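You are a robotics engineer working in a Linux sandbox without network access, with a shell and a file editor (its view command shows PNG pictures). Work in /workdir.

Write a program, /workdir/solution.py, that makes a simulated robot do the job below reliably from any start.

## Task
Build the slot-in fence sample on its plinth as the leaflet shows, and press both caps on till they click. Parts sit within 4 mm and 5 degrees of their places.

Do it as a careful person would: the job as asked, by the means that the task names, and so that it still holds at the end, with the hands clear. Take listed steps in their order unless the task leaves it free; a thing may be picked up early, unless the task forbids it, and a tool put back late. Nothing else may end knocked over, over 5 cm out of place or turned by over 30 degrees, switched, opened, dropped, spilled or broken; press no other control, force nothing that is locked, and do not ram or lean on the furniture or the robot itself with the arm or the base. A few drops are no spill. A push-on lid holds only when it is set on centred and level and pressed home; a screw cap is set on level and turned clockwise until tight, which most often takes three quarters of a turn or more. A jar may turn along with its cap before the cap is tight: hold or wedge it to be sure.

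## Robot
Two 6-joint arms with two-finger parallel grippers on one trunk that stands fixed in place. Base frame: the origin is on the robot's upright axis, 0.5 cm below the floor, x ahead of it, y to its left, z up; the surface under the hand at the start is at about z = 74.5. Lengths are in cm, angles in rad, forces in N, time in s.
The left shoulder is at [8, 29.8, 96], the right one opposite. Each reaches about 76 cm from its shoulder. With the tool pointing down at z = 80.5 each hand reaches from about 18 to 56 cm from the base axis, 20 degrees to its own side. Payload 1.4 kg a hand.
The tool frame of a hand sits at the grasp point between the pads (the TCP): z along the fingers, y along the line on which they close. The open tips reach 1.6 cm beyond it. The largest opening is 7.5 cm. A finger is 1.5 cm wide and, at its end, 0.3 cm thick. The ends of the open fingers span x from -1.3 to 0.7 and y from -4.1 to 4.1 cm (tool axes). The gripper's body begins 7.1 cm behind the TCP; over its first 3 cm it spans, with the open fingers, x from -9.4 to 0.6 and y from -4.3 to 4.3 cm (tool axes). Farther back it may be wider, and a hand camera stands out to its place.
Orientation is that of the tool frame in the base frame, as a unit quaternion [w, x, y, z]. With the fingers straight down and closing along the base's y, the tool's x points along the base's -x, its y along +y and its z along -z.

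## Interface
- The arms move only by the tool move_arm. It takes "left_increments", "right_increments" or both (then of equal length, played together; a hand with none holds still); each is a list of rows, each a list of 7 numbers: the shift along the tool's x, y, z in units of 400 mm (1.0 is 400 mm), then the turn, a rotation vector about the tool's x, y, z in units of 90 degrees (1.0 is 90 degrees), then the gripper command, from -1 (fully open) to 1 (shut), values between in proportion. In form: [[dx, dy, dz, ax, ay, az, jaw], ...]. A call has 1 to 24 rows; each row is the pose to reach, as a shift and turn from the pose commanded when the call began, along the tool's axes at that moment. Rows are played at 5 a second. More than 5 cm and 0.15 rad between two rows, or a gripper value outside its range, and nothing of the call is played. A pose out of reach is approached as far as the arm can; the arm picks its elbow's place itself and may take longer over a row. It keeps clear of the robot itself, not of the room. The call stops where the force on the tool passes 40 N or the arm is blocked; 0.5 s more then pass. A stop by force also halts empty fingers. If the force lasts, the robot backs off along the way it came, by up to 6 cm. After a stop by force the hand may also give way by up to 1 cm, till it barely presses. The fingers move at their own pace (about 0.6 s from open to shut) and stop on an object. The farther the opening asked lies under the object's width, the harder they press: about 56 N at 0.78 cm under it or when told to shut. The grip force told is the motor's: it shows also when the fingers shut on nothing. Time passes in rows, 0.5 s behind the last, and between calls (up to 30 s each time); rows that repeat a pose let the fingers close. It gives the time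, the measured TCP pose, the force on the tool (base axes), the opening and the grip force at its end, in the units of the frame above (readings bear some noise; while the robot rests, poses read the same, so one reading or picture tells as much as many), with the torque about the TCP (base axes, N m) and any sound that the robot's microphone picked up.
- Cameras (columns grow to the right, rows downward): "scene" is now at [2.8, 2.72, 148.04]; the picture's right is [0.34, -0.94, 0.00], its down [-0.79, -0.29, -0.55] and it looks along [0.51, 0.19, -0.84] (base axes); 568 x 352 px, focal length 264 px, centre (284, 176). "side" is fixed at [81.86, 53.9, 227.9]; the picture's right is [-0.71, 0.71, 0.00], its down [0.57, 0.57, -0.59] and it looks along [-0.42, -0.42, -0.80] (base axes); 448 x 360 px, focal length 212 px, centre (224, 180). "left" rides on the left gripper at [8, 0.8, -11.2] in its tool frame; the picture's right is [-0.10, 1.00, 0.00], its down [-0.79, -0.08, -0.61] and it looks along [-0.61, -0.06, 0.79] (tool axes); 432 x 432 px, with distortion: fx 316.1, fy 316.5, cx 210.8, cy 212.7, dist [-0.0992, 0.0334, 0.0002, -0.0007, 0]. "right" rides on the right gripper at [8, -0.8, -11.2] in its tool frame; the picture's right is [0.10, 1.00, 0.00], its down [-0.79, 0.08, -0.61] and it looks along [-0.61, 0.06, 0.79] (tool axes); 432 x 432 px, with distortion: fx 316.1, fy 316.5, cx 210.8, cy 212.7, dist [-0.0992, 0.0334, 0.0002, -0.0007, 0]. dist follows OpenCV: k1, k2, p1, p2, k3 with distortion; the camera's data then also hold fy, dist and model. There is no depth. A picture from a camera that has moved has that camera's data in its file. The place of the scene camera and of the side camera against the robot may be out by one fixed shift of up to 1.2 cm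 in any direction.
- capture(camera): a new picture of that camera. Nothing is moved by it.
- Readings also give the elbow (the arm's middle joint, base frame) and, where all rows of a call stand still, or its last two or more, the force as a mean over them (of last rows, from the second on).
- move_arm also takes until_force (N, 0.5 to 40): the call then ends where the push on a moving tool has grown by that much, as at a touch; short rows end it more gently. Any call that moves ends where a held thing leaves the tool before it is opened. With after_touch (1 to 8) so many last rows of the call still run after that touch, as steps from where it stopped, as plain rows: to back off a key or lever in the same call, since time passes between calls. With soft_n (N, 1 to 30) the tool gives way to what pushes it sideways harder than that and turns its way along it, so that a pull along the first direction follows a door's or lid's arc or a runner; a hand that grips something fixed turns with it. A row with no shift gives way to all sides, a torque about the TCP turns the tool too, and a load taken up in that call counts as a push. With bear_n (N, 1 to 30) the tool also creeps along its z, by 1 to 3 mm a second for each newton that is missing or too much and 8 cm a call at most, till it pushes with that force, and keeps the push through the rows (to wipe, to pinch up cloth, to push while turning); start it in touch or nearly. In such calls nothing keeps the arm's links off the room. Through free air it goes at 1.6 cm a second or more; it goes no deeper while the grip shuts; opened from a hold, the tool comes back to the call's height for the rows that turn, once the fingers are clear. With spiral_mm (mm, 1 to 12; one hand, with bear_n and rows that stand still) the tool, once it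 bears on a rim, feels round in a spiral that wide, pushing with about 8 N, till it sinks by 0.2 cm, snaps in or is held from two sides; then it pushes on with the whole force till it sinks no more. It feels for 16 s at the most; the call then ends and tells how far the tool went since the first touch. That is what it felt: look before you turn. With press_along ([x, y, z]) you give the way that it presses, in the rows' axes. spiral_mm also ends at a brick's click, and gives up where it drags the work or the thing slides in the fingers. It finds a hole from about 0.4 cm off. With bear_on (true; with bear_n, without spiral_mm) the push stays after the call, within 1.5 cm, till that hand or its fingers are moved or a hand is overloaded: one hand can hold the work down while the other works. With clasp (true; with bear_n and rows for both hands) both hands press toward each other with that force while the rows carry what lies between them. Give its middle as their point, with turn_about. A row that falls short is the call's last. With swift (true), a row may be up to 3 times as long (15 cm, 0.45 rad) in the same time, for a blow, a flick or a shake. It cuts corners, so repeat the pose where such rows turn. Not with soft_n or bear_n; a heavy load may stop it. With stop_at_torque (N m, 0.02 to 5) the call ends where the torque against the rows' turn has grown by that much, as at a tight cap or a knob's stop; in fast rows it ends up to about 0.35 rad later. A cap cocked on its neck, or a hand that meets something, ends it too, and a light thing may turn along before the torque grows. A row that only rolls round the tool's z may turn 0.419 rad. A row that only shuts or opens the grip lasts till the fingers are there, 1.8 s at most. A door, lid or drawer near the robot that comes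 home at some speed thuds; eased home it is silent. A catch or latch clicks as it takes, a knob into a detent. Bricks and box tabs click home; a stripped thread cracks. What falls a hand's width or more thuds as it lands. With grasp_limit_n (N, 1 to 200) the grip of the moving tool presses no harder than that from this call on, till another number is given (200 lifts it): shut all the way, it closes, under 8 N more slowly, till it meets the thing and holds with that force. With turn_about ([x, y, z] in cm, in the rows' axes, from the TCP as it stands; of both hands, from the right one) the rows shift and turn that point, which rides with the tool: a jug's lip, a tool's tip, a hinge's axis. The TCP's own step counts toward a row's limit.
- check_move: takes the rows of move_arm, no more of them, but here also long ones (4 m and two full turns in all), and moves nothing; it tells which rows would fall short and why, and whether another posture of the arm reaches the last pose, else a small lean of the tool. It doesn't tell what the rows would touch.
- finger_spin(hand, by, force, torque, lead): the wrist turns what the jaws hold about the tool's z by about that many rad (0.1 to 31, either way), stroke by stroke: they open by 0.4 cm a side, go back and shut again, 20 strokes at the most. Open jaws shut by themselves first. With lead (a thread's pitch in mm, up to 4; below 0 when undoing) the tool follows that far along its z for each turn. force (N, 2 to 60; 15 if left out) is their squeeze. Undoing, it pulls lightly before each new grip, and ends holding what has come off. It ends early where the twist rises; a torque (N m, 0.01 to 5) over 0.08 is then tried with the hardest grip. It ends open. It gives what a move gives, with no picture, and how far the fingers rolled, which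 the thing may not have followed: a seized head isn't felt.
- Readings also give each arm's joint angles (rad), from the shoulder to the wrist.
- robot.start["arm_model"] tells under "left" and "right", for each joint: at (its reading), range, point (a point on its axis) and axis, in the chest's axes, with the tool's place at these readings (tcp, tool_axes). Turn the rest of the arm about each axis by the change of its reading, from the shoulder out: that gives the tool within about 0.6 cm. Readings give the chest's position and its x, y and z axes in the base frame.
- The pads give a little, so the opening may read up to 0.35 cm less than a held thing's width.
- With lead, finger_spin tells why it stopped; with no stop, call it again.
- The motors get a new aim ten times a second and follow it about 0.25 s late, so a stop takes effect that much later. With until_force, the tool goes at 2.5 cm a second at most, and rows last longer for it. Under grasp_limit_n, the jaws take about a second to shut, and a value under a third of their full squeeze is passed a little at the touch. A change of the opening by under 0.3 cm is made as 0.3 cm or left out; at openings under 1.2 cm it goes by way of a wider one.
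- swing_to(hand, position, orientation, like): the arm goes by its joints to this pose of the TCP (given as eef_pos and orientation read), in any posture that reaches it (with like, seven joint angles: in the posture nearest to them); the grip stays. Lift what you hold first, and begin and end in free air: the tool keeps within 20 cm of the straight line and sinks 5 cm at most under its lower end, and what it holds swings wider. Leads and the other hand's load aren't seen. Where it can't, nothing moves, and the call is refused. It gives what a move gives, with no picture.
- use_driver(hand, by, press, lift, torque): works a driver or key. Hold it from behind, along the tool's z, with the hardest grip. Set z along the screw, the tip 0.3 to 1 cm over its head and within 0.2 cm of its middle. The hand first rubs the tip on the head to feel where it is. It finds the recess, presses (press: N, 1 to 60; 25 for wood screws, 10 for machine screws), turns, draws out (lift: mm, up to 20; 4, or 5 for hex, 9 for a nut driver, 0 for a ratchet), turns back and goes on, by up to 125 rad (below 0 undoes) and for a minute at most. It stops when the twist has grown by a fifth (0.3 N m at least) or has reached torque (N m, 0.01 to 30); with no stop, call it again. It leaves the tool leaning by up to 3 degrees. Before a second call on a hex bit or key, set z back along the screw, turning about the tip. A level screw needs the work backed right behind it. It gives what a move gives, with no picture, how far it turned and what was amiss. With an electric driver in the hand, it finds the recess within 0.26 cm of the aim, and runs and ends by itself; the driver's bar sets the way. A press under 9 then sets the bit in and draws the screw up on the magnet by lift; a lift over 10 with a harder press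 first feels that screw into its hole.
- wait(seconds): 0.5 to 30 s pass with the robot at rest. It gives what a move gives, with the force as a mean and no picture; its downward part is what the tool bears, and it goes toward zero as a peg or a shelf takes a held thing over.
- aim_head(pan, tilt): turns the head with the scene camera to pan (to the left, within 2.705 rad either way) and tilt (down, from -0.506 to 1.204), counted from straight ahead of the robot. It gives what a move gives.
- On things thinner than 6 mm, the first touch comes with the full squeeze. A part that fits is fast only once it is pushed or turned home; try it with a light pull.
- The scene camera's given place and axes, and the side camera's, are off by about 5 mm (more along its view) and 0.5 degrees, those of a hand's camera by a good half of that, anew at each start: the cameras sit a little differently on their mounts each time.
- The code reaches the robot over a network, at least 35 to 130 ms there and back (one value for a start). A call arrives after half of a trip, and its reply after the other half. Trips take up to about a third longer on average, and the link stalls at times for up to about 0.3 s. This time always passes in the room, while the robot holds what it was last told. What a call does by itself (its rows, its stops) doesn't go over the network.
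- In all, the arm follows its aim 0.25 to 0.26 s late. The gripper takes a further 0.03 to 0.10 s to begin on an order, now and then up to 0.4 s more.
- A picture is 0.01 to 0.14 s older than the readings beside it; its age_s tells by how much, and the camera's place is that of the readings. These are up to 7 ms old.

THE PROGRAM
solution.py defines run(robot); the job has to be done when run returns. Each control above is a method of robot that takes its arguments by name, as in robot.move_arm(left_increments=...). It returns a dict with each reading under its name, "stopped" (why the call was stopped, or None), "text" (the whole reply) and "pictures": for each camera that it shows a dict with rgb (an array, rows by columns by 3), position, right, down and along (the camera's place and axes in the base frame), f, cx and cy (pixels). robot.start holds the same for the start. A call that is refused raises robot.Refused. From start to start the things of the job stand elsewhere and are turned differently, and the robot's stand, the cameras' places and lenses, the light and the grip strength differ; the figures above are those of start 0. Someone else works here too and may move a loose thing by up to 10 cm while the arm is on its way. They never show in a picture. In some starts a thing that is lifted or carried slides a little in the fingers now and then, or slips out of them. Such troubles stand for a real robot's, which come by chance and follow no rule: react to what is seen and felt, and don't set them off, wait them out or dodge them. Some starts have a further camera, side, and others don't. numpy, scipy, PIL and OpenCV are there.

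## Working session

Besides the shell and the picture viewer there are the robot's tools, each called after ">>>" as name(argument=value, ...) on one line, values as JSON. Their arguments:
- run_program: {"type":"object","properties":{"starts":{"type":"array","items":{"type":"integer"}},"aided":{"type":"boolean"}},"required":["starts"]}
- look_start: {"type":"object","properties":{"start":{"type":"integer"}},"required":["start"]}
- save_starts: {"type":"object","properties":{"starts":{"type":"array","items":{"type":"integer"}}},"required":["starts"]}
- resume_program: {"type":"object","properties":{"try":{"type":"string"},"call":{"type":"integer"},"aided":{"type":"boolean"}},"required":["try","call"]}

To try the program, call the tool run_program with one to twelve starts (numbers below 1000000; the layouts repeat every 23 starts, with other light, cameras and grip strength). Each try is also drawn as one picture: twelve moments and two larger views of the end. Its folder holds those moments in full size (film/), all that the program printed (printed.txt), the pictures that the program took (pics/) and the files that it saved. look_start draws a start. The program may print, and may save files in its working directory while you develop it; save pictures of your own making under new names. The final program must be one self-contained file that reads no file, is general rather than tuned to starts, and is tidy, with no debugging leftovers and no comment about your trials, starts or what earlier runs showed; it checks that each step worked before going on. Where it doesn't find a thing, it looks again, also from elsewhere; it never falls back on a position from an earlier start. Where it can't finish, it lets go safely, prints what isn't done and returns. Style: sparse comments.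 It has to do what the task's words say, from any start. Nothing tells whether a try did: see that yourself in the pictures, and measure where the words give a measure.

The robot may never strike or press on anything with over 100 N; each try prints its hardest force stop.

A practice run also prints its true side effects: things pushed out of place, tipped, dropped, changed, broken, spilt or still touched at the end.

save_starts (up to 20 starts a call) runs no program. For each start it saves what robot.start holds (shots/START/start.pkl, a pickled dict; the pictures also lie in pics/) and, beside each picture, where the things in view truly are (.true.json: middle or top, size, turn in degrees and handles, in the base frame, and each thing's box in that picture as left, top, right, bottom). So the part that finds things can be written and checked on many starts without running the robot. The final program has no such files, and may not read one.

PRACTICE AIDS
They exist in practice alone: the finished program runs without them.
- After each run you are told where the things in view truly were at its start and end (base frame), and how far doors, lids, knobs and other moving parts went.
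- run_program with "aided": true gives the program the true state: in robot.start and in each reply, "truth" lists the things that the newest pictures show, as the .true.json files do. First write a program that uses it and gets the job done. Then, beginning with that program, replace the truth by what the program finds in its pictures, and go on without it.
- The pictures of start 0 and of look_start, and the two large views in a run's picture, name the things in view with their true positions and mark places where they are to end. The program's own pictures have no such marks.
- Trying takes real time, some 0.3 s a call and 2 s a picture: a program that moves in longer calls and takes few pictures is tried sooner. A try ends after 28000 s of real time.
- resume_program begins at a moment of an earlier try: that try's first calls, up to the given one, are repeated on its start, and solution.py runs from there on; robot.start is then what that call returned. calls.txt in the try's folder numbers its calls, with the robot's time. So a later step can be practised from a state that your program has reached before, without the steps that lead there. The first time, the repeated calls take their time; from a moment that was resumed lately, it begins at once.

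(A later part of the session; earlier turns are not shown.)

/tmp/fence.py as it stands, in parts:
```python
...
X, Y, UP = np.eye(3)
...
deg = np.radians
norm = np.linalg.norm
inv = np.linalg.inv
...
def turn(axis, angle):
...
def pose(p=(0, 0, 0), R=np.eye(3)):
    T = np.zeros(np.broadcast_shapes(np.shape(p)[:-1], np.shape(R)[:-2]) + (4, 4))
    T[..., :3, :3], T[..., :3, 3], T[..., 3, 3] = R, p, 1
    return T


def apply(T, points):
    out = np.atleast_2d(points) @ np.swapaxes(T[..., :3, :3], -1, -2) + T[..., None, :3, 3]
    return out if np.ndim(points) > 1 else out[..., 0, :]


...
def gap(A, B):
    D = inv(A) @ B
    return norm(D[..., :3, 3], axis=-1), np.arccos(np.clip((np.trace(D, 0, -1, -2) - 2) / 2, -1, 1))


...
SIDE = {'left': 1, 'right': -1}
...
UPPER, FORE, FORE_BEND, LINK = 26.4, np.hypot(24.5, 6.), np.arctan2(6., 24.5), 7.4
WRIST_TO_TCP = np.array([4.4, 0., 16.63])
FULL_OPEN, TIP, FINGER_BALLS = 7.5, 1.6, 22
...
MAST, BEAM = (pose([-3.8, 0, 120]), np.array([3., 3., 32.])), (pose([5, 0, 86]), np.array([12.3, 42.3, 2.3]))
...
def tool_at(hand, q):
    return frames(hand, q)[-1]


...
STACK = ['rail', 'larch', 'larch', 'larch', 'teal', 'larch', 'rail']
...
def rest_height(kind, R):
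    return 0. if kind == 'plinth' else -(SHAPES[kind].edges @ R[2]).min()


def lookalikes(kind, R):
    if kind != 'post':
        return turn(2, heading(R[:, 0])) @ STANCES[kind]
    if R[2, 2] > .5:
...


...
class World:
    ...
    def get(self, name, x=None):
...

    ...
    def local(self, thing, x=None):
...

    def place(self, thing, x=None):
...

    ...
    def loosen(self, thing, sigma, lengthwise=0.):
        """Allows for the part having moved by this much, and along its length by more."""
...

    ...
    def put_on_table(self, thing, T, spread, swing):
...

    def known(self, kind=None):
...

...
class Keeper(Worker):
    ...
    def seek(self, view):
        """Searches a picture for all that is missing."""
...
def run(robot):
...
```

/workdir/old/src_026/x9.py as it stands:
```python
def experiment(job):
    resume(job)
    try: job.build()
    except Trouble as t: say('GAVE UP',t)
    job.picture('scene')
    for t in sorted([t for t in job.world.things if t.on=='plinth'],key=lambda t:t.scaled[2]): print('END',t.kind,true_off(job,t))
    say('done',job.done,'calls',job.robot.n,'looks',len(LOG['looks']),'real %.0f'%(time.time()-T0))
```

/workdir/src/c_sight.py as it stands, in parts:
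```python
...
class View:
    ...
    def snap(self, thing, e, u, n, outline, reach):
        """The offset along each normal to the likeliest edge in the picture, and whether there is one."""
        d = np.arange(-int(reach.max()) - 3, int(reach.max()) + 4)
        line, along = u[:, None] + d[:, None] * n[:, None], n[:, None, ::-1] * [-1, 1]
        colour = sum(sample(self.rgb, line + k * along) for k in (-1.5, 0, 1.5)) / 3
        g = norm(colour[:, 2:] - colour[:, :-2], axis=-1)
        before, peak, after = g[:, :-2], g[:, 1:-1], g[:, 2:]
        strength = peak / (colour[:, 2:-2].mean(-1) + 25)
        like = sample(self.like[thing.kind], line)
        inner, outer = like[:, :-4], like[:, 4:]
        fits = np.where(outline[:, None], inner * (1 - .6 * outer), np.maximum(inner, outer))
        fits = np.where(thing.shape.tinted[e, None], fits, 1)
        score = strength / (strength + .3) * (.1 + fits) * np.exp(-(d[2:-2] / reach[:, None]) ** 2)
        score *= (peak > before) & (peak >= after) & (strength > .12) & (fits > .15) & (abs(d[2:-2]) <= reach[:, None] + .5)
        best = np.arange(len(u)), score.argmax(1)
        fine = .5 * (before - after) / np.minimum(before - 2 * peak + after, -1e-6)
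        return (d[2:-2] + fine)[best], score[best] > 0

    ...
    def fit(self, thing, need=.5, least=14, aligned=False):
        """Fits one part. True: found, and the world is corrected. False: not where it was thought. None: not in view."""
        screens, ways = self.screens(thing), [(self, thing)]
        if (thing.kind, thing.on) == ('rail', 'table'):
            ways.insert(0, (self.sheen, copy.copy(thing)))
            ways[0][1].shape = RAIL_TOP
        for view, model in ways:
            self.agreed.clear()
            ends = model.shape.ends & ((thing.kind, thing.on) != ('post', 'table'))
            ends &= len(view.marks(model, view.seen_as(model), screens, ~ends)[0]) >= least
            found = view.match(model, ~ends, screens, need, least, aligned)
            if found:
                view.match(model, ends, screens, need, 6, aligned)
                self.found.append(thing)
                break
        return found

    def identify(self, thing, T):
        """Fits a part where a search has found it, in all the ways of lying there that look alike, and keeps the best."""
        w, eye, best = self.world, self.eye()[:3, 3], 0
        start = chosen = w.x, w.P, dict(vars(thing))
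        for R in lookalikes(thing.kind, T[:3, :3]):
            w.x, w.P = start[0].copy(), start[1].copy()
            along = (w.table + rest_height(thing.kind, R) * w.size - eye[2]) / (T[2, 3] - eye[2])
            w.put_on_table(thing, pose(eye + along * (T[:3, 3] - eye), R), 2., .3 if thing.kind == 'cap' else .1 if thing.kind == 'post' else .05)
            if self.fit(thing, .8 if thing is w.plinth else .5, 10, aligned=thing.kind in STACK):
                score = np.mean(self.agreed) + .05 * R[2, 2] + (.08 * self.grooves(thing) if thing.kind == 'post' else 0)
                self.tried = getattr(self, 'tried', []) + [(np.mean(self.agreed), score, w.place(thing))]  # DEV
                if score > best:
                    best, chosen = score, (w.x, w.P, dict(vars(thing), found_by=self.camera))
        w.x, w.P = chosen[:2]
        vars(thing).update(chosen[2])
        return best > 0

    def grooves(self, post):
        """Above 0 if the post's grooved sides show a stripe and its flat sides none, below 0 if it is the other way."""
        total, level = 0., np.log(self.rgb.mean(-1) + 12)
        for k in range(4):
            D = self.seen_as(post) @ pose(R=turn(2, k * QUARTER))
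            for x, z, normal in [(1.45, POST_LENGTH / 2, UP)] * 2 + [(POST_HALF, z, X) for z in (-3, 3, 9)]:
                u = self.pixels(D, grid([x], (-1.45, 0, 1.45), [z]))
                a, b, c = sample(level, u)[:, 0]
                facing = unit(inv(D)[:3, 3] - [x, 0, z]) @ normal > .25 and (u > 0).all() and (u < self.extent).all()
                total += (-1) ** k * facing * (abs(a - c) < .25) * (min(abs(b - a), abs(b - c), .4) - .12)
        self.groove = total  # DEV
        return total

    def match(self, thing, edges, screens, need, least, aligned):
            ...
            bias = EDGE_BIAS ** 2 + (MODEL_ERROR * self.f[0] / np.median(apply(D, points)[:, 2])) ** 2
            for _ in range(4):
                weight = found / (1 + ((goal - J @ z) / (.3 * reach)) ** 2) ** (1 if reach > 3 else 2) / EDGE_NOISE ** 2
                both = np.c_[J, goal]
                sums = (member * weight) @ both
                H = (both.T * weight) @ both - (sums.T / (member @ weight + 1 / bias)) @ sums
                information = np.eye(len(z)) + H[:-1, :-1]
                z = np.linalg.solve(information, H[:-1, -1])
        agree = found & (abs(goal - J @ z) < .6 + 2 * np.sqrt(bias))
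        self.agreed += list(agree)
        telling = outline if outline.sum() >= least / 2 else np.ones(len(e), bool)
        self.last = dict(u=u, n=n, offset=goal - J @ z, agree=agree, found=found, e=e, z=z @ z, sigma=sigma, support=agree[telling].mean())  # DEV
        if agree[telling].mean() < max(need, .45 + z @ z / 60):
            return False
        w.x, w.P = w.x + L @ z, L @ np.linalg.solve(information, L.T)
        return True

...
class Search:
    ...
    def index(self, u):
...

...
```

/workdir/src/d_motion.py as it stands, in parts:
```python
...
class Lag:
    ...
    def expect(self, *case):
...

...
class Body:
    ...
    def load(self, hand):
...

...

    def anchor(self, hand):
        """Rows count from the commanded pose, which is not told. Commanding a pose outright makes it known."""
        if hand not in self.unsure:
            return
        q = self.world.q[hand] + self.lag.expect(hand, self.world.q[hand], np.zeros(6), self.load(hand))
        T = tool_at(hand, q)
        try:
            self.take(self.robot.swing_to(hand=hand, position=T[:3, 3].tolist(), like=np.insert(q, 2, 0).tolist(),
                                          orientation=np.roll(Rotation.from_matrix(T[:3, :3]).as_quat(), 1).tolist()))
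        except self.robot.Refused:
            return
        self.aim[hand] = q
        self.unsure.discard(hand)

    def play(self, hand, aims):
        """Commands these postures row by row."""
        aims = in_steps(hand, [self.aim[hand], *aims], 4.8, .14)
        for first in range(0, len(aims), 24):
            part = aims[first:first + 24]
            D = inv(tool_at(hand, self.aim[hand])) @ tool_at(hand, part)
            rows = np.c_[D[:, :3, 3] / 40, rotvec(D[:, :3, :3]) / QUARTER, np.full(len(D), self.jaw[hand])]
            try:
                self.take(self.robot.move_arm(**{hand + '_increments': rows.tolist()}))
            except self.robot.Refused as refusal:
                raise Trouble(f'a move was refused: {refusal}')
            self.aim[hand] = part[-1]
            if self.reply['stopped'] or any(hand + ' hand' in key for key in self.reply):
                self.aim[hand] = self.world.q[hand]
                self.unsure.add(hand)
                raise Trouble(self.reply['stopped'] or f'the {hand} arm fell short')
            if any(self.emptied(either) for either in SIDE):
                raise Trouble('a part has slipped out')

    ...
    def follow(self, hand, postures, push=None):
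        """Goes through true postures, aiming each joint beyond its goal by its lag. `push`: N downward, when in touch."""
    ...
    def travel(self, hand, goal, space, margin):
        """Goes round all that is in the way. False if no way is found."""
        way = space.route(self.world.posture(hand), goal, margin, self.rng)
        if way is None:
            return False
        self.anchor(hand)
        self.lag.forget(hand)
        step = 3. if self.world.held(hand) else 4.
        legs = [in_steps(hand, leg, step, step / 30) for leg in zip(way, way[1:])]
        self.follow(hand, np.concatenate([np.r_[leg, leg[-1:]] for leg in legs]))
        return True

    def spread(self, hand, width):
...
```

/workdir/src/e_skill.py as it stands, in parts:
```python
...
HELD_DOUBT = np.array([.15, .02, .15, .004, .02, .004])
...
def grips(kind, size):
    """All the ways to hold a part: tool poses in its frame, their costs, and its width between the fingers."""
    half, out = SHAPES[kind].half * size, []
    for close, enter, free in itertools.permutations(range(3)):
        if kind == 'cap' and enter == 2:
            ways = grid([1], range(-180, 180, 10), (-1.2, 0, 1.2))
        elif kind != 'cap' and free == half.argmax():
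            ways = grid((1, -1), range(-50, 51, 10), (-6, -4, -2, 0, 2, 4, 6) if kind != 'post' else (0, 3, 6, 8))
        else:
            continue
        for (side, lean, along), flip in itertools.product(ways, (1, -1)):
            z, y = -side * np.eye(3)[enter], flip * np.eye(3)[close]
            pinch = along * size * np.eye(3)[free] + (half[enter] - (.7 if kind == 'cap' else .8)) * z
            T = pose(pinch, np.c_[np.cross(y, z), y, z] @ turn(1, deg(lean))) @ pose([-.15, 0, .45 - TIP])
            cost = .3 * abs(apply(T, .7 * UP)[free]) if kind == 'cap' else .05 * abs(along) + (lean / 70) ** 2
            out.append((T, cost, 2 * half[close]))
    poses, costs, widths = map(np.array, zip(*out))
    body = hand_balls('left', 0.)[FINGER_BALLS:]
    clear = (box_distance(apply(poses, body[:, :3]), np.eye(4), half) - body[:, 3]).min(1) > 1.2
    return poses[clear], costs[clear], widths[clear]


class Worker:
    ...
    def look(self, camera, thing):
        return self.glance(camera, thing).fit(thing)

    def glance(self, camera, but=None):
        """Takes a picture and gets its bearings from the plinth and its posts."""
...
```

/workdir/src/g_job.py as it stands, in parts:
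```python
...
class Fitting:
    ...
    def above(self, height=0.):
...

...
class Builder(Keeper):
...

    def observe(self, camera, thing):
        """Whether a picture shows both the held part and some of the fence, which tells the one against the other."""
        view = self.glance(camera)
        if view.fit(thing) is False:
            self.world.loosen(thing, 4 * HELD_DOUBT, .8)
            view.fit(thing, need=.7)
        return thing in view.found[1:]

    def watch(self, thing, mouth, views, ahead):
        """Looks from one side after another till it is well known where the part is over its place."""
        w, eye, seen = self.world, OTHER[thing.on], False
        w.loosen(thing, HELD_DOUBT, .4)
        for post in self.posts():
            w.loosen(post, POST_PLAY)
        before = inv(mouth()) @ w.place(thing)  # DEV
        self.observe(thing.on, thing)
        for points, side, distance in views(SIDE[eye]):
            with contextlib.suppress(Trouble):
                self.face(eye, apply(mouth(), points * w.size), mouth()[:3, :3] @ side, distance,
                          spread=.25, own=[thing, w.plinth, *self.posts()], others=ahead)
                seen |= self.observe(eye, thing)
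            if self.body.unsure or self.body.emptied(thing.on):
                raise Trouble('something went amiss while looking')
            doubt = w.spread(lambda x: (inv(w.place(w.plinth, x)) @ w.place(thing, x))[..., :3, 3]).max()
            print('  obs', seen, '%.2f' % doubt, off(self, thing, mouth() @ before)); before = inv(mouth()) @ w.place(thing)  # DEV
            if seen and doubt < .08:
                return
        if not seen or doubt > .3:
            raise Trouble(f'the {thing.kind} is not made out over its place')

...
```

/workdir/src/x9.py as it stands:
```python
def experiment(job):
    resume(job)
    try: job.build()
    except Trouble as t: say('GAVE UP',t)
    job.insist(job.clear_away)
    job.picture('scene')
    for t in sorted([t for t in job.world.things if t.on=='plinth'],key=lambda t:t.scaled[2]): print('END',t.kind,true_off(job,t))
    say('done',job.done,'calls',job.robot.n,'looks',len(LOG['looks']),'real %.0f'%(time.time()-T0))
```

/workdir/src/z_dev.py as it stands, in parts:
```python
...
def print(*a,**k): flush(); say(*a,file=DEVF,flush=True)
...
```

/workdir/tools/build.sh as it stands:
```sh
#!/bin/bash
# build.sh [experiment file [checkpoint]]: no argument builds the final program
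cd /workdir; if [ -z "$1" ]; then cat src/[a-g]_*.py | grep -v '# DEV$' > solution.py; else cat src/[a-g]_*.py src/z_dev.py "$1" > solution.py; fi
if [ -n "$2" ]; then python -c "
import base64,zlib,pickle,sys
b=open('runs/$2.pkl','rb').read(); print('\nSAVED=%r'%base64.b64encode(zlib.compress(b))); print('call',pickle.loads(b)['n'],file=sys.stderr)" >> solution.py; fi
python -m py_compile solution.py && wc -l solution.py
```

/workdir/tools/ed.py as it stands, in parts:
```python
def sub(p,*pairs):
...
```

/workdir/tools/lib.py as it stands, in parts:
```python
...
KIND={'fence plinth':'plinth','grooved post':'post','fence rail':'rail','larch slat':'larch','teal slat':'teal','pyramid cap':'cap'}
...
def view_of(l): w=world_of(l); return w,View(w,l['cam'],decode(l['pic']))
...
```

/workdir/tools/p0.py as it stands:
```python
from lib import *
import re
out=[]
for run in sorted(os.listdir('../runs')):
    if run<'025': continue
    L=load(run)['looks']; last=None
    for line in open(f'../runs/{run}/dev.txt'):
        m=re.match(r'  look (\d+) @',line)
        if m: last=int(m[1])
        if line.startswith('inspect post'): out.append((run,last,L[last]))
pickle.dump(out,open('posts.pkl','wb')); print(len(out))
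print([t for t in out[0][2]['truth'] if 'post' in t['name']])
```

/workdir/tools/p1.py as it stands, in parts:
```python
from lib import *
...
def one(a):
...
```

```bash
cd /workdir/tools && export OMP_NUM_THREADS=1 && python - <<'E'
from ed import sub
s=open('/workdir/src/c_sight.py').read()
a=s.index("    def identify(self"); b=s.index("    def grooves(")
s=s[:a]+'''    def fit_best(self, thing, put, guesses, need, aligned=False):
        """Fits a part from each of the guesses that `put` sets up, and keeps the best fit, if there is any."""
        w, best = self.world, 0
        start = chosen = w.x, w.P, dict(vars(thing))
        for guess in guesses:
            w.x, w.P = start[0].copy(), start[1].copy()
            put(guess)
            if self.fit(thing, need, 10, aligned):
                score = np.mean(self.agreed) + (.08 * self.grooves(thing) if thing.kind == 'post' else 0)
                score += .05 * thing.at[2, 2] * (thing.on == 'table')
                self.tried = getattr(self, 'tried', []) + [(np.mean(self.agreed), score, w.place(thing))]  # DEV
                if score > best:
                    best, chosen = score, (w.x, w.P, dict(vars(thing), found_by=self.camera))
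        w.x, w.P = chosen[:2]
        vars(thing).update(chosen[2])
        return best > 0

    def identify(self, thing, T, spread=2.):
        """Fits a part where a search has found it, in all the ways of lying there that look alike."""
        w, eye, belief = self.world, self.eye()[:3, 3], (self.world.x, self.world.P)

        def put(R):
            along = (w.table + rest_height(thing.kind, R) * w.size - eye[2]) / (T[2, 3] - eye[2])
            w.put_on_table(thing, pose(eye + along * (T[:3, 3] - eye), R), spread, {'cap': .3, 'post': .12}.get(thing.kind, .05))

        found = self.fit_best(thing, put, lookalikes(thing.kind, T[:3, :3]), .8 if thing is w.plinth else .5, thing.kind in STACK)
        if found and thing.kind == 'post' and spread > 1:
            T, (w.x, w.P), thing.on = w.place(thing), belief, None
            return self.identify(thing, T, .7)
        return found

    def refind(self, thing):
        """Fits a held part; failing that, allows for it having slid and swung about the fingertips."""
        w, tips, at = self.world, pose(.7 * TIP * UP), self.world.local(thing)

        def put(angle):
            w.put(thing, thing.on, tips @ pose(R=turn(1, angle)) @ inv(tips) @ at, [.6, .08, .6, .015, .1, .015])

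        found = self.fit(thing)
        return self.fit_best(thing, put, deg(np.arange(-60, 61, 12)), .7) if found is False else found

'''+s[b:]
open('/workdir/src/c_sight.py','w').write(s)
sub('c_sight.py',"view.match(model, ends, screens, need, 6, aligned)","view.match(model, ends, screens, .7, 6, aligned)",
"& (strength > .12) & (fits > .15) & (abs","& (strength > .12) & (abs",
"return (d[2:-2] + fine)[best], score[best] > 0","return (d[2:-2] + fine)[best], (score > 0)[best] * np.where(fits[best] > .15, 1, .5)",
"and whether there is one.","and how far that edge counts.",
"agree = found & (abs(goal - J @ z) < .6 + 2 * np.sqrt(bias))","agree = found * (abs(goal - J @ z) < .6 + 2 * np.sqrt(bias))")
sub('e_skill.py',"""        return self.glance(camera, thing).fit(thing)
""","""        view = self.glance(camera, thing)
        return view.refind(thing) if thing.on in SIDE else view.fit(thing)
""","""            cost = .3 * abs(apply(T, .7 * UP)[free]) if kind == 'cap' else .05 * abs(along) + (lean / 70) ** 2
""","""            cost = .02 * along ** 2 + (lean / 70) ** 2
            if kind == 'cap':  # The soft wrist presses best from right above.
                cost = .3 * abs(apply(T, .7 * UP)[free]) + .15 * max(abs(apply(T, -WRIST_TO_TCP - LINK * UP)[free]) - 16, 0)
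""")
sub('g_job.py',"""    def observe(self, camera, thing):
        \"\"\"Whether a picture shows both the held part and some of the fence, which tells the one against the other.\"\"\"
        view = self.glance(camera)
        if view.fit(thing) is False:
            self.world.loosen(thing, 4 * HELD_DOUBT, .8)
            view.fit(thing, need=.7)
        return thing in view.found[1:]

""","","        self.observe(thing.on, thing)\n","",
"""                seen |= self.observe(eye, thing)
""","""                view = self.glance(eye)
                seen |= bool(view.found and view.refind(thing))
""")
sub('d_motion.py',"""    def anchor(self, hand):
        \"\"\"Rows count from the commanded pose, which is not told. Commanding a pose outright makes it known.\"\"\"
        if hand not in self.unsure:
            return
        q = self.world.q[hand] + self.lag.expect(hand, self.world.q[hand], np.zeros(6), self.load(hand))
        T = tool_at(hand, q)
""","""    def anchor(self, hand):
        \"\"\"Rows count from the commanded pose, which is not told. Commanding a pose outright makes it known.\"\"\"
        q = self.world.q[hand] + self.lag.expect(hand, self.world.q[hand], self.way[hand], self.load(hand))
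        T = tool_at(hand, q)
        far, turned = gap(T, tool_at(hand, self.aim[hand]))
        if hand not in self.unsure and far < .6 and turned < .022:
            return
        print('  anchor', hand, hand in self.unsure, '%.2f %.3f' % (far, turned))  # DEV
""","""                self.aim[hand] = self.world.q[hand]
                self.unsure.add(hand)
""","""                self.aim, self.unsure = dict(self.world.q), set(SIDE)
""","""        self.follow(hand, np.concatenate([np.r_[leg, leg[-1:]] for leg in legs]))
""","""        self.follow(hand, np.concatenate([np.r_[leg, leg[-1:]] for leg in legs]))
        self.anchor(hand)
""")
E
python p0.py | head -1; python p1.py | awk '{ if ($4>3 || $4<-3 || $8<1.1) print}' | cut -c1-110; cat d5.py | head -40
```

```text
60
025_start3 32 none
5_start3 34 err 62 d 8.5 g -0.3 good [] bad 0.68 t79 1.7s
5_start3 44 err -16 d 7.6 g 0.3 good [0.5] bad 0.52 t79 3.3s
5_start3 46 err -16 d 5.6 g 0.2 good [] bad 0.55 t79 2.2s
7_start17 27 err -2 d 1.8 g 1.0 good [1.02 1.04 1.04 1.03 1.03 1.02] bad 0.77 t0 2.8s
7_start18 17 err 1 d 1.2 g 1.0 good [1.02 1.03 1.03 1.03 1.03 1.02] bad 0.72 t0 3.7s
from lib import *
D=pickle.load(open('det.pkl','rb')); S=[(k,D[k][0]) for k in sorted(D)]
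S+=[(r.split('/')[-2],load(r.split('/')[-2])['looks'][0]) for r in sorted(glob.glob('/workdir/runs/025*/log.pkl'))]
for k,l in S:
    out=[]; w,v=view_of(l); Se=Search(v)
    for T in list(itertools.islice(Se.candidates('plinth',WORKPLACE,55),3)):
        w,v=view_of(l); v.last=None; ok=v.identify(w.plinth,T); out.append('%d:%d/%d'%(T[0,3],100*Se.outlines('plinth',T[None])[0],100*v.last['support'] if v.last else 0))
    print(k,*out,end=' | ')
```

```bash
cd /workdir/tools && export OMP_NUM_THREADS=1 && cat d1.py | head -40
```

```text
from lib import *
import fence,io,contextlib
D=pickle.load(open('det.pkl','rb'))
ims=[]
for k in map(int,sys.argv[1:]) if sys.argv[1:] else sorted(D):
    l=D[k][0]; w,v=view_of(l); w1=world_of(D[k][-1]); out=[]; t0=time.time()
    job=Keeper.__new__(Keeper); job.world=w; job.ruled_out=[]; w.fixtures=[MAST,BEAM]
    o=io.StringIO()
    with contextlib.redirect_stdout(o): job.seek(v)
    if os.environ.get('V'): print(o.getvalue())
    if sys.argv[1:]: ims.append(overlay(v,1.6)[:480,120:790]); cv2.putText(ims[-1],str(k),(3,16),0,.6,(0,0,255),2); sheet(ims,3)
    lines=o.getvalue().splitlines(); sc={}
    for a in lines: sc.setdefault(a.split()[1],[]).append(a.split(']')[1].split()[0][1:]+('' if 'table' in a else '!'))
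    d0=(w.place(w.plinth)-w1.place(w1.plinth))[:2,3]
    for kind in sc:
        e=[]
        for t in w1.known(kind):
            c=[w.place(a) for a in w.known(kind)]
            if not c: e.append('MISS'); continue
            T=min(c,key=lambda T:norm((T-w1.place(t))[:2,3]-d0)); d=norm((T-w1.place(t))[:2,3]-d0); a=abs(np.degrees(wrap(heading(T[:,0])-heading(w1.place(t)[:,0]),{'cap':QUARTER,'plinth':2*np.pi}.get(kind,np.pi))))
            if d>1.3 or a>8 and kind!="post" or T[2,2]<.9: e.append('<%.1f,%.0f%s>'%(d,a,'F'*(T[2,2]<.9).item()))
        out.append(kind[:2]+' '+' '.join(sc[kind])+''.join(e))
    c=[t for a in D[k] for t in a['truth'] if 'leaflet' in t['name']]
    if c: T,h=w.fixtures[2]; out.append('leaf %.1f %.0f %.1f'%(norm((T@pose([0,-5,0]))[:2,3]-d0-c[0]['centre'][:2]),np.degrees(heading(T[:,0]))-c[0]['yaw'],h[0]*40/20.4-c[0]['size'][0]))
    print(k,' | '.join(out[:6]),'%.1fs'%(time.time()-t0),flush=True)
```

```bash
cd /workdir/tools && export OMP_NUM_THREADS=1 && cat > d7.py <<'E'
from lib import *
import io,contextlib
from multiprocessing import Pool
def one(run):
    l=load(run)['looks'][0]; w,v=view_of(l); t0=time.time()
    job=Keeper.__new__(Keeper); job.world=w; job.ruled_out=[]; w.fixtures=[MAST,BEAM]
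    with contextlib.redirect_stdout(io.StringIO()): job.seek(v)
    tr=[t for t in l['truth'] if t['name'] in KIND]; p=[t for t in tr if 'plinth' in t['name']][0]; d0=w.place(w.plinth)[:2,3]-p['centre'][:2]; e=[]
    for t in tr:
        kind=KIND[t['name']]; c=[w.place(a) for a in w.known(kind)]
        if not c: e.append('MISS '+kind); continue
        T=min(c,key=lambda T:norm(T[:2,3]-t['centre'][:2]-d0)); d=norm(T[:2,3]-t['centre'][:2]-d0)
        if d>2 or T[2,2]<.9: e.append('%s%.1f%s'%(kind,d,'F'*(T[2,2]<.9).item()))
    return '%s %.1f %s %.0fs'%(run[9:],norm(d0),' '.join(e),time.time()-t0)
with Pool(2) as P: print(' | '.join(P.map(one,[r for r in sorted(os.listdir('../runs')) if r[:3] in sys.argv[1:]])))
E
python d7.py 025 026 027
```

```text
0 1.7  6s | 1 0.7  6s | 2 0.3  6s | 3 0.9  6s | 4 1.2  6s | 5 1.3  6s | 10 0.3  6s | 11 0.9  6s | 12 0.6  6s | 13 0.7  5s | 14 0.9  6s | 15 1.1 rail54.5 5s | 3 0.9  6s | 5 1.3  6s | 6 0.5 larch28.1 6s | 7 1.6  6s | 8 1.0  5s | 9 1.3  6s | 10 0.3  6s | 11 0.9  5s | 14 1.0  6s | 16 0.7  6s | 17 1.0  5s | 18 1.1  5s | 19 0.9  6s | 20 0.4  5s | 21 1.1  5s | 22 1.0  5s
```

```bash
cd /workdir/tools && ./build.sh src/x9.py
```

```text
1837 solution.py
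```

>>> run_program(starts=[46,47,48,49,50,51,52,53,54,55,58,59], aided=true)

```text
start 46: the program ran to its end; ended at 1026 s after 458 calls; force stops 0; side effects: none; picture: runs/029_start46/film.png
truly, at the start (base frame, cm): fence plinth middle [53.3, 24.2, 77.2], turned -76.0 degrees; grooved post middle [53.1, 55.9, 85.7], turned -74.0 degrees; grooved post middle [61.6, -1.1, 85.7], turned -93.0 degrees; fence rail middle [35.7, 51.8, 75.4], turned -75.0 degrees; larch slat middle [38.4, -7.5, 76.0], turned -94.0 degrees; larch slat middle [21.1, 42.3, 76.0], turned -49.0 degrees; larch slat middle [57.0, -5.5, 76.0], turned -76.0 degrees; teal slat middle [41.3, 51.5, 76.0], turned -85.0 degrees; larch slat middle [45.7, 58.6, 76.0], turned -79.0 degrees; fence rail middle [51.9, -10.5, 75.4], turned -83.0 degrees; pyramid cap middle [36.6, 24.5, 75.6], turned -101.0 degrees; pyramid cap middle [41.7, 14.3, 75.6], turned -83.0 degrees; fence sample leaflet middle [70.4, 33.5, 86.8], turned -73.0 degrees
truly, at the end (base frame, cm): fence plinth middle [53.3, 24.2, 77.2], turned -76.0 degrees; grooved post middle [50.7, 34.7, 88.4], turned -77.0 degrees; grooved post middle [55.9, 13.7, 88.4], turned -76.0 degrees; fence rail middle [53.3, 24.2, 97.6], turned 104.0 degrees; larch slat middle [53.3, 24.2, 83.4], turned -76.0 degrees; larch slat middle [53.3, 24.2, 86.3], turned -76.0 degrees; larch slat middle [53.3, 24.2, 89.3], turned -76.0 degrees; teal slat middle [53.3, 24.2, 92.2], turned 104.0 degrees; larch slat middle [53.3, 24.2, 95.2], turned 104.0 degrees; fence rail middle [53.3, 24.1, 81.0], turned -76.0 degrees; pyramid cap middle [50.7, 34.7, 99.9], turned -167.0 degrees; pyramid cap middle [55.9, 13.7, 99.9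], turned -76.0 degrees
done 11 calls 458 looks 120 real 1312

start 47: the program ran to its end; ended at 1134 s after 483 calls; force stops 0; side effects: none; picture: runs/029_start47/film.png
truly, at the start (base frame, cm): fence plinth middle [55.8, 17.4, 76.3], turned -68.0 degrees; grooved post middle [68.7, 45.1, 84.7], turned -69.0 degrees; grooved post middle [63.3, -4.2, 84.7], turned -60.0 degrees; fence rail middle [41.0, 45.5, 74.5], turned -81.0 degrees; larch slat middle [38.3, -5.9, 75.1], turned -109.0 degrees; larch slat middle [34.3, 43.2, 75.1], turned -84.0 degrees; larch slat middle [56.8, -15.0, 75.1], turned -78.0 degrees; teal slat middle [47.1, 50.4, 75.1], turned -93.0 degrees; larch slat middle [56.4, 46.6, 75.1], turned -91.0 degrees; fence rail middle [51.6, -16.2, 74.5], turned -87.0 degrees; pyramid cap middle [37.5, 16.3, 74.7], turned -83.0 degrees; pyramid cap middle [40.8, 8.1, 74.7], turned -98.0 degrees
truly, at the end (base frame, cm): fence plinth middle [55.8, 17.4, 76.3], turned -68.0 degrees; grooved post middle [51.7, 27.3, 87.3], turned -68.0 degrees; grooved post middle [59.8, 7.5, 87.3], turned -68.0 degrees; fence rail middle [55.8, 17.3, 80.0], turned 112.0 degrees; larch slat middle [55.8, 17.3, 82.4], turned -68.0 degrees; larch slat middle [55.8, 17.3, 85.3], turned -68.0 degrees; larch slat middle [55.8, 17.4, 88.2], turned 112.0 degrees; teal slat middle [55.8, 17.3, 91.1], turned 112.0 degrees; larch slat middle [55.8, 17.3, 94.0], turned 112.0 degrees; fence rail middle [55.8, 17.3, 96.4], turned -68.0 degrees; pyramid cap middle [51.7, 27.3, 98.6], turned -68.0 degrees; pyramid cap middle [59.8, 7.5, 98.6], turned -158.0 degrees
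T2: stopped in row 5 (left hand): held thing left tool; commanded pose is 
T7: stopped in row 5 (left hand): held thing left tool; commanded pose is 
T8: rail is not where it was thought
done 11 calls 482 looks 126 real 1391

start 48: the program ran to its end; ended at 1144 s after 522 calls; force stops 0; side effects: none; picture: runs/029_start48/film.png
truly, at the start (base frame, cm): fence plinth middle [54.1, 25.5, 76.3], turned -77.0 degrees; grooved post middle [56.6, 54.7, 84.8], turned -96.0 degrees; grooved post middle [74.4, 4.8, 84.8], turned -57.0 degrees; fence rail middle [28.1, 37.1, 74.5], turned -70.0 degrees; larch slat middle [49.2, -1.4, 75.1], turned -72.0 degrees; larch slat middle [35.0, 53.6, 75.1], turned -74.0 degrees; larch slat middle [58.4, -7.8, 75.1], turned -71.0 degrees; teal slat middle [44.3, 55.6, 75.1], turned -76.0 degrees; larch slat middle [48.3, 57.7, 75.1], turned -71.0 degrees; fence rail middle [38.1, -4.7, 74.5], turned -91.0 degrees; pyramid cap middle [41.6, 32.3, 74.7], turned -92.0 degrees; pyramid cap middle [37.0, 21.4, 74.7], turned -75.0 degrees
truly, at the end (base frame, cm): fence plinth middle [54.1, 25.5, 76.3], turned -77.0 degrees; grooved post middle [51.8, 36.1, 87.4], turned -77.0 degrees; grooved post middle [56.4, 14.9, 87.4], turned -78.0 degrees; fence rail middle [54.1, 25.5, 96.6], turned -77.0 degrees; larch slat middle [54.1, 25.4, 82.5], turned -78.0 degrees; larch slat middle [54.1, 25.5, 88.4], turned 103.0 degrees; larch slat middle [54.1, 25.4, 85.4], turned -77.0 degrees; teal slat middle [54.1, 25.5, 91.3], turned 103.0 degrees; larch slat middle [54.1, 25.5, 94.3], turned -77.0 degrees; fence rail middle [54.1, 25.5, 80.1], turned -78.0 degrees; pyramid cap middle [51.8, 36.1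, 98.9], turned 13.0 degrees; pyramid cap middle [56.4, 14.9, 98.9], turned -78.0 degrees
T7: stopped in row 18 (left hand): held thing left tool; commanded pose is
T8: rail did not go in
T9: stopped in row 22 (left hand): held thing left tool; commanded pose is
done 11 calls 522 looks 136 real 1487

start 49: the program ran to its end; ended at 1147 s after 492 calls; force stops 0; side effects: none; picture: runs/029_start49/film.png
truly, at the start (base frame, cm): fence plinth middle [56.4, 16.2, 76.5], turned -78.0 degrees; grooved post middle [62.2, 40.4, 85.5], turned -122.0 degrees; grooved post middle [62.3, -7.2, 85.5], turned -80.0 degrees; fence rail middle [45.0, 47.5, 74.5], turned -86.0 degrees; larch slat middle [40.6, -7.4, 75.2], turned -52.0 degrees; larch slat middle [27.4, 31.5, 75.2], turned -120.0 degrees; larch slat middle [57.5, -15.5, 75.2], turned -85.0 degrees; teal slat middle [50.3, 48.8, 75.2], turned -80.0 degrees; larch slat middle [55.9, 47.4, 75.2], turned -84.0 degrees; fence rail middle [50.8, -18.2, 74.5], turned -84.0 degrees; pyramid cap middle [42.5, 22.7, 74.7], turned -100.0 degrees; pyramid cap middle [43.7, 7.6, 74.7], turned -74.0 degrees
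truly, at the end (base frame, cm): fence plinth middle [56.4, 16.2, 76.5], turned -78.0 degrees; grooved post middle [53.9, 27.5, 88.4], turned -77.0 degrees; grooved post middle [58.8, 4.9, 88.4], turned -77.0 degrees; fence rail middle [56.4, 16.2, 98.2], turned 103.0 degrees; larch slat middle [56.3, 16.1, 83.0], turned -78.0 degrees; larch slat middle [56.4, 16.1, 86.2], turned -78.0 degrees; larch slat middle [56.3, 16.2, 89.4], turned -77.0 degrees; teal slat middle [56.4, 16.2, 92.5], turned -77.0 degrees; larch slat middle [56.4, 16.2, 95.7], turned 103.0 degrees; fence rail middle [56.3, 16.3, 80.5], turned 102.0 degrees; pyramid cap middle [53.9, 27.5, 100.6], turned -78.0 degrees; pyramid cap middle [58.8, 4.9, 100.6], turned -77.0 degrees
T10: a straight move is out of reach
T10: a straight move is out of reach
done 11 calls 492 looks 131 real 1486

start 50: the program ran to its end; ended at 1215 s after 533 calls; force stops 0; side effects: none; picture: runs/029_start50/film.png
truly, at the start (base frame, cm): fence plinth middle [53.9, 22.6, 76.1], turned -76.0 degrees; grooved post middle [57.9, 46.8, 84.6], turned -98.0 degrees; grooved post middle [67.1, -6.1, 84.6], turned -68.0 degrees; fence rail middle [40.7, 53.8, 74.3], turned -76.0 degrees; larch slat middle [38.4, -1.7, 74.9], turned -113.0 degrees; larch slat middle [26.3, 43.4, 74.9], turned -115.0 degrees; larch slat middle [59.7, -11.3, 74.9], turned -82.0 degrees; teal slat middle [45.9, 54.4, 74.9], turned -85.0 degrees; larch slat middle [51.1, 53.2, 74.9], turned -79.0 degrees; fence rail middle [52.4, -8.1, 74.3], turned -74.0 degrees; pyramid cap middle [39.9, 33.1, 74.5], turned -102.0 degrees; pyramid cap middle [43.0, 15.1, 74.5], turned -43.0 degrees
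truly, at the end (base frame, cm): fence plinth middle [53.9, 22.5, 76.1], turned -76.0 degrees; grooved post middle [51.3, 33.0, 87.2], turned -76.0 degrees; grooved post middle [56.4, 12.1, 87.2], turned -77.0 degrees; fence rail middle [53.9, 22.6, 96.4], turned 104.0 degrees; larch slat middle [53.9, 22.5, 82.2], turned -76.0 degrees; larch slat middle [53.9, 22.5, 85.2], turned 104.0 degrees; larch slat middle [53.9, 22.5, 88.1], turned -76.0 degrees; teal slat middle [53.9, 22.6, 91.1], turned 104.0 degrees; larch slat middle [53.9, 22.6, 94.0], turned 104.0 degrees; fence rail middle [53.9, 22.5, 79.9], turned -76.0 degrees; pyramid cap middle [56.4, 12.1, 98.6], turned -167.0 degrees; pyramid cap middle [51.3, 33.0, 98.6], turned -77.0 degrees
T0: post did not go in
T9: a straight move is out of reach
T9: a straight move is out of reach
done 11 calls 533 looks 134 real 1586

start 51: the program ran to its end; ended at 1186 s after 505 calls; force stops 0; side effects: none; picture: runs/029_start51/film.png
truly, at the start (base frame, cm): fence plinth middle [56.5, 16.0, 77.5], turned -93.0 degrees; grooved post middle [61.6, 46.2, 86.2], turned -97.0 degrees; grooved post middle [63.1, -7.2, 86.2], turned -51.0 degrees; fence rail middle [44.2, 48.2, 75.7], turned -96.0 degrees; larch slat middle [44.8, -5.8, 76.3], turned -83.0 degrees; larch slat middle [31.5, 33.6, 76.3], turned -74.0 degrees; larch slat middle [56.9, -17.5, 76.3], turned -83.0 degrees; teal slat middle [49.8, 51.7, 76.3], turned -82.0 degrees; larch slat middle [55.1, 50.6, 76.3], turned -81.0 degrees; fence rail middle [50.4, -16.6, 75.7], turned -80.0 degrees; pyramid cap middle [41.5, 26.0, 75.9], turned -64.0 degrees; pyramid cap middle [40.1, 17.0, 75.9], turned -105.0 degrees
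truly, at the end (base frame, cm): fence plinth middle [56.7, 15.9, 77.5], turned -92.0 degrees; grooved post middle [57.0, 27.0, 88.9], turned -92.0 degrees; grooved post middle [56.3, 4.7, 88.9], turned -91.0 degrees; fence rail middle [56.6, 15.9, 81.4], turned 88.0 degrees; larch slat middle [56.6, 15.8, 83.8], turned -92.0 degrees; larch slat middle [56.6, 15.9, 86.9], turned -92.0 degrees; larch slat middle [56.6, 15.7, 89.9], turned 88.0 degrees; teal slat middle [56.6, 15.8, 92.9], turned -92.0 degrees; larch slat middle [56.6, 15.8, 95.9], turned 88.0 degrees; fence rail middle [56.6, 15.8, 98.4], turned -92.0 degrees; pyramid cap middle [57.0, 26.9, 100.7], turned -1.0 degrees; pyramid cap middle [56.3, 4.8, 100.7], turned -91.0 degrees
T2: rail is not where it was
T2: rail lies badly in hand
T5: larch stuck in grooves
done 11 calls 505 looks 134 real 1568

start 52: the program ran to its end; ended at 1131 s after 495 calls; force stops 0; side effects: none; picture: runs/029_start52/film.png
truly, at the start (base frame, cm): fence plinth middle [59.6, 4.0, 77.0], turned -97.0 degrees; grooved post middle [69.4, 34.1, 86.3], turned -124.0 degrees; grooved post middle [57.7, -25.9, 86.3], turned -94.0 degrees; fence rail middle [51.4, 34.7, 75.0], turned -97.0 degrees; larch slat middle [45.0, -16.0, 75.6], turned -96.0 degrees; larch slat middle [34.7, 29.5, 75.6], turned -96.0 degrees; larch slat middle [50.9, -29.4, 75.6], turned -98.0 degrees; teal slat middle [58.2, 35.5, 75.6], turned -97.0 degrees; larch slat middle [62.3, 35.7, 75.6], turned -95.0 degrees; fence rail middle [36.4, -23.6, 75.0], turned -93.0 degrees; pyramid cap middle [45.2, 8.4, 75.2], turned -78.0 degrees; pyramid cap middle [39.9, 0.0, 75.2], turned -103.0 degrees
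truly, at the end (base frame, cm): fence plinth middle [59.6, 4.0, 77.0], turned -97.0 degrees; grooved post middle [60.9, 15.8, 89.2], turned -97.0 degrees; grooved post middle [58.2, -7.9, 89.2], turned -96.0 degrees; fence rail middle [59.5, 4.0, 99.3], turned 83.0 degrees; larch slat middle [59.5, 3.9, 87.0], turned -97.0 degrees; larch slat middle [59.5, 3.9, 83.7], turned -96.0 degrees; larch slat middle [59.6, 4.1, 90.2], turned 83.0 degrees; teal slat middle [59.5, 4.0, 93.4], turned 83.0 degrees; larch slat middle [59.5, 4.0, 96.7], turned 83.0 degrees; fence rail middle [59.5, 4.0, 81.1], turned 84.0 degrees; pyramid cap middle [60.9, 15.8, 101.8], turned -7.0 degrees; pyramid cap middle [58.2, -7.9, 101.8], turned -97.0 degrees
T2: rail is not where it was
T5: larch did not go in
done 11 calls 495 looks 132 real 1461

start 53: the program ran to its end; ended at 1177 s after 509 calls; force stops 0; side effects: none; picture: runs/029_start53/film.png
truly, at the start (base frame, cm): fence plinth middle [56.9, 14.3, 75.9], turned -74.0 degrees; grooved post middle [61.8, 42.2, 84.1], turned -93.0 degrees; grooved post middle [66.9, -15.3, 84.1], turned -93.0 degrees; fence rail middle [43.6, 49.6, 74.2], turned -77.0 degrees; larch slat middle [35.4, -7.5, 74.7], turned -84.0 degrees; larch slat middle [33.6, 32.8, 74.7], turned -111.0 degrees; larch slat middle [43.1, -5.4, 74.7], turned -102.0 degrees; teal slat middle [51.6, 47.4, 74.7], turned -80.0 degrees; larch slat middle [56.4, 45.6, 74.7], turned -81.0 degrees; fence rail middle [53.3, -19.0, 74.2], turned -81.0 degrees; pyramid cap middle [38.2, 14.2, 74.4], turned -104.0 degrees; pyramid cap middle [44.5, 8.1, 74.4], turned -79.0 degrees
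truly, at the end (base frame, cm): fence plinth middle [56.9, 14.3, 75.9], turned -74.0 degrees; grooved post middle [54.1, 24.3, 86.6], turned -75.0 degrees; grooved post middle [59.8, 4.3, 86.6], turned -74.0 degrees; fence rail middle [56.9, 14.3, 95.4], turned 106.0 degrees; larch slat middle [56.9, 14.3, 81.8], turned -74.0 degrees; larch slat middle [57.0, 14.1, 93.2], turned -74.0 degrees; larch slat middle [56.9, 14.3, 84.7], turned -74.0 degrees; teal slat middle [56.9, 14.4, 90.3], turned -74.0 degrees; larch slat middle [56.9, 14.2, 87.5], turned 106.0 degrees; fence rail middle [56.9, 14.4, 79.6], turned 106.0 degrees; pyramid cap middle [54.1, 24.3, 97.6], turned 14.0 degrees; pyramid cap middle [59.8, 4.3, 97.6], turned -74.0 degrees
T5: larch did not go in
T5: larch lies badly in hand
done 11 calls 509 looks 134 real 1524

start 54: the program ran to its end; ended at 1075 s after 465 calls; force stops 0; side effects: none; picture: runs/029_start54/film.png
truly, at the start (base frame, cm): fence plinth middle [60.7, 3.3, 76.6], turned -96.0 degrees; grooved post middle [70.2, 34.4, 84.9], turned -117.0 degrees; grooved post middle [67.9, -24.2, 84.9], turned -87.0 degrees; fence rail middle [50.6, 29.8, 74.8], turned -97.0 degrees; larch slat middle [37.8, -15.7, 75.4], turned -96.0 degrees; larch slat middle [38.9, 28.0, 75.4], turned -70.0 degrees; larch slat middle [52.4, -28.2, 75.4], turned -86.0 degrees; teal slat middle [56.3, 39.3, 75.4], turned -85.0 degrees; larch slat middle [61.4, 34.4, 75.4], turned -91.0 degrees; fence rail middle [47.8, -22.8, 74.8], turned -94.0 degrees; pyramid cap middle [44.5, 12.8, 75.0], turned -115.0 degrees; pyramid cap middle [43.0, 3.4, 75.0], turned -87.0 degrees
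truly, at the end (base frame, cm): fence plinth middle [60.7, 3.3, 76.6], turned -96.0 degrees; grooved post middle [61.7, 13.9, 87.5], turned -95.0 degrees; grooved post middle [59.7, -7.3, 87.5], turned -95.0 degrees; fence rail middle [60.7, 3.4, 96.5], turned -96.0 degrees; larch slat middle [60.7, 3.3, 82.6], turned -96.0 degrees; larch slat middle [60.7, 3.3, 85.5], turned 84.0 degrees; larch slat middle [60.7, 3.3, 88.4], turned -95.0 degrees; teal slat middle [60.7, 3.3, 91.3], turned -95.0 degrees; larch slat middle [60.7, 3.4, 94.2], turned -96.0 degrees; fence rail middle [60.7, 3.3, 80.3], turned 84.0 degrees; pyramid cap middle [61.7, 13.9, 98.8], turned -95.0 degrees; pyramid cap middle [59.7, -7.3, 98.8], turned -94.0 degrees
done 11 calls 465 looks 127 real 1408

start 55: the program ran to its end; ended at 1136 s after 495 calls; force stops 0; side effects: none; picture: runs/029_start55/film.png
truly, at the start (base frame, cm): fence plinth middle [55.8, 8.1, 75.8], turned -93.0 degrees; grooved post middle [68.4, 31.7, 84.7], turned -111.0 degrees; grooved post middle [61.6, -21.2, 84.7], turned -121.0 degrees; fence rail middle [50.3, 38.0, 73.9], turned -96.0 degrees; larch slat middle [31.5, -19.1, 74.6], turned -94.0 degrees; larch slat middle [36.0, 34.4, 74.6], turned -91.0 degrees; larch slat middle [53.0, -25.1, 74.6], turned -92.0 degrees; teal slat middle [56.0, 40.8, 74.6], turned -98.0 degrees; larch slat middle [62.5, 38.6, 74.6], turned -96.0 degrees; fence rail middle [47.0, -26.4, 73.9], turned -102.0 degrees; pyramid cap middle [43.4, 19.7, 74.2], turned -99.0 degrees; pyramid cap middle [43.5, -2.2, 74.2], turned -90.0 degrees
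truly, at the end (base frame, cm): fence plinth middle [55.8, 8.1, 75.8], turned -93.0 degrees; grooved post middle [56.4, 19.4, 87.5], turned -94.0 degrees; grooved post middle [55.1, -3.2, 87.5], turned -93.0 degrees; fence rail middle [55.7, 8.0, 97.1], turned 87.0 degrees; larch slat middle [55.7, 8.0, 82.3], turned -93.0 degrees; larch slat middle [55.7, 8.0, 85.3], turned -93.0 degrees; larch slat middle [55.7, 8.0, 88.4], turned 87.0 degrees; teal slat middle [55.7, 8.0, 91.5], turned 87.0 degrees; larch slat middle [55.7, 8.0, 94.6], turned 87.0 degrees; fence rail middle [55.7, 8.1, 79.8], turned -93.0 degrees; pyramid cap middle [56.4, 19.4, 99.4], turned -93.0 degrees; pyramid cap middle [55.1, -3.2, 99.4], turned -93.0 degrees
T2: rail is not where it was
T4: larch did not go in
done 11 calls 495 looks 131 real 1481

start 58: the program ran to its end; ended at 1017 s after 459 calls; force stops 0; side effects: none; picture: runs/029_start58/film.png
truly, at the start (base frame, cm): fence plinth middle [56.0, 20.3, 75.9], turned -80.0 degrees; grooved post middle [56.2, 54.8, 84.0], turned -78.0 degrees; grooved post middle [67.0, -2.8, 84.0], turned -46.0 degrees; fence rail middle [38.0, 48.5, 74.2], turned -78.0 degrees; larch slat middle [51.5, -14.8, 74.7], turned -90.0 degrees; larch slat middle [32.5, 37.5, 74.7], turned -97.0 degrees; larch slat middle [60.8, -11.9, 74.7], turned -93.0 degrees; teal slat middle [40.6, 56.0, 74.7], turned -78.0 degrees; larch slat middle [49.2, 47.7, 74.7], turned -80.0 degrees; fence rail middle [38.6, -3.2, 74.2], turned -69.0 degrees; pyramid cap middle [39.4, 21.1, 74.3], turned -75.0 degrees; pyramid cap middle [43.9, 12.1, 74.3], turned -58.0 degrees; fence sample leaflet middle [72.5, 29.1, 86.1], turned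 -76.0 degrees
truly, at the end (base frame, cm): fence plinth middle [56.0, 20.3, 75.9], turned -80.0 degrees; grooved post middle [54.3, 30.5, 86.5], turned -80.0 degrees; grooved post middle [57.7, 10.1, 86.5], turned -80.0 degrees; fence rail middle [56.0, 20.4, 95.2], turned 100.0 degrees; larch slat middle [56.0, 20.3, 84.6], turned -80.0 degrees; larch slat middle [56.0, 20.3, 81.7], turned 100.0 degrees; larch slat middle [56.0, 20.3, 87.4], turned 100.0 degrees; teal slat middle [56.0, 20.3, 90.2], turned 100.0 degrees; larch slat middle [56.0, 20.4, 93.0], turned -80.0 degrees; fence rail middle [56.0, 20.2, 79.5], turned -80.0 degrees; pyramid cap middle [54.3, 30.5, 97.4], turned -80.0 degrees; pyramid cap middle [57.7, 10.1, 97.4], turned 10.0 degrees
done 11 calls 459 looks 121 real 1327

start 59: the program ran to its end; ended at 1029 s after 458 calls; force stops 0; side effects: none; picture: runs/029_start59/film.png
truly, at the start (base frame, cm): fence plinth middle [56.9, 3.0, 75.7], turned -99.0 degrees; grooved post middle [73.4, 28.1, 84.0], turned -82.0 degrees; grooved post middle [58.3, -19.1, 84.0], turned -66.0 degrees; fence rail middle [53.2, 38.4, 73.9], turned -105.0 degrees; larch slat middle [30.8, -12.7, 74.5], turned -104.0 degrees; larch slat middle [41.8, 32.4, 74.5], turned -80.0 degrees; larch slat middle [52.8, -32.5, 74.5], turned -101.0 degrees; teal slat middle [58.4, 34.2, 74.5], turned -100.0 degrees; larch slat middle [65.5, 33.0, 74.5], turned -97.0 degrees; fence rail middle [36.7, -11.5, 73.9], turned -93.0 degrees; pyramid cap middle [45.4, 5.6, 74.1], turned -105.0 degrees; pyramid cap middle [43.5, -2.0, 74.1], turned -97.0 degrees
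truly, at the end (base frame, cm): fence plinth middle [56.9, 2.9, 75.7], turned -99.0 degrees; grooved post middle [58.6, 13.4, 86.6], turned -99.0 degrees; grooved post middle [55.2, -7.6, 86.6], turned -99.0 degrees; fence rail middle [56.9, 2.9, 95.6], turned 81.0 degrees; larch slat middle [56.9, 2.8, 81.7], turned -99.0 degrees; larch slat middle [56.9, 2.8, 84.6], turned 81.0 degrees; larch slat middle [56.9, 2.8, 87.5], turned -100.0 degrees; teal slat middle [56.9, 2.8, 90.4], turned -100.0 degrees; larch slat middle [56.9, 2.8, 93.3], turned -99.0 degrees; fence rail middle [56.9, 2.8, 79.4], turned -99.0 degrees; pyramid cap middle [58.6, 13.4, 97.9], turned -100.0 degrees; pyramid cap middle [55.2, -7.6, 97.9], turned -99.0 degrees
done 11 calls 458 looks 121 real 1331
```

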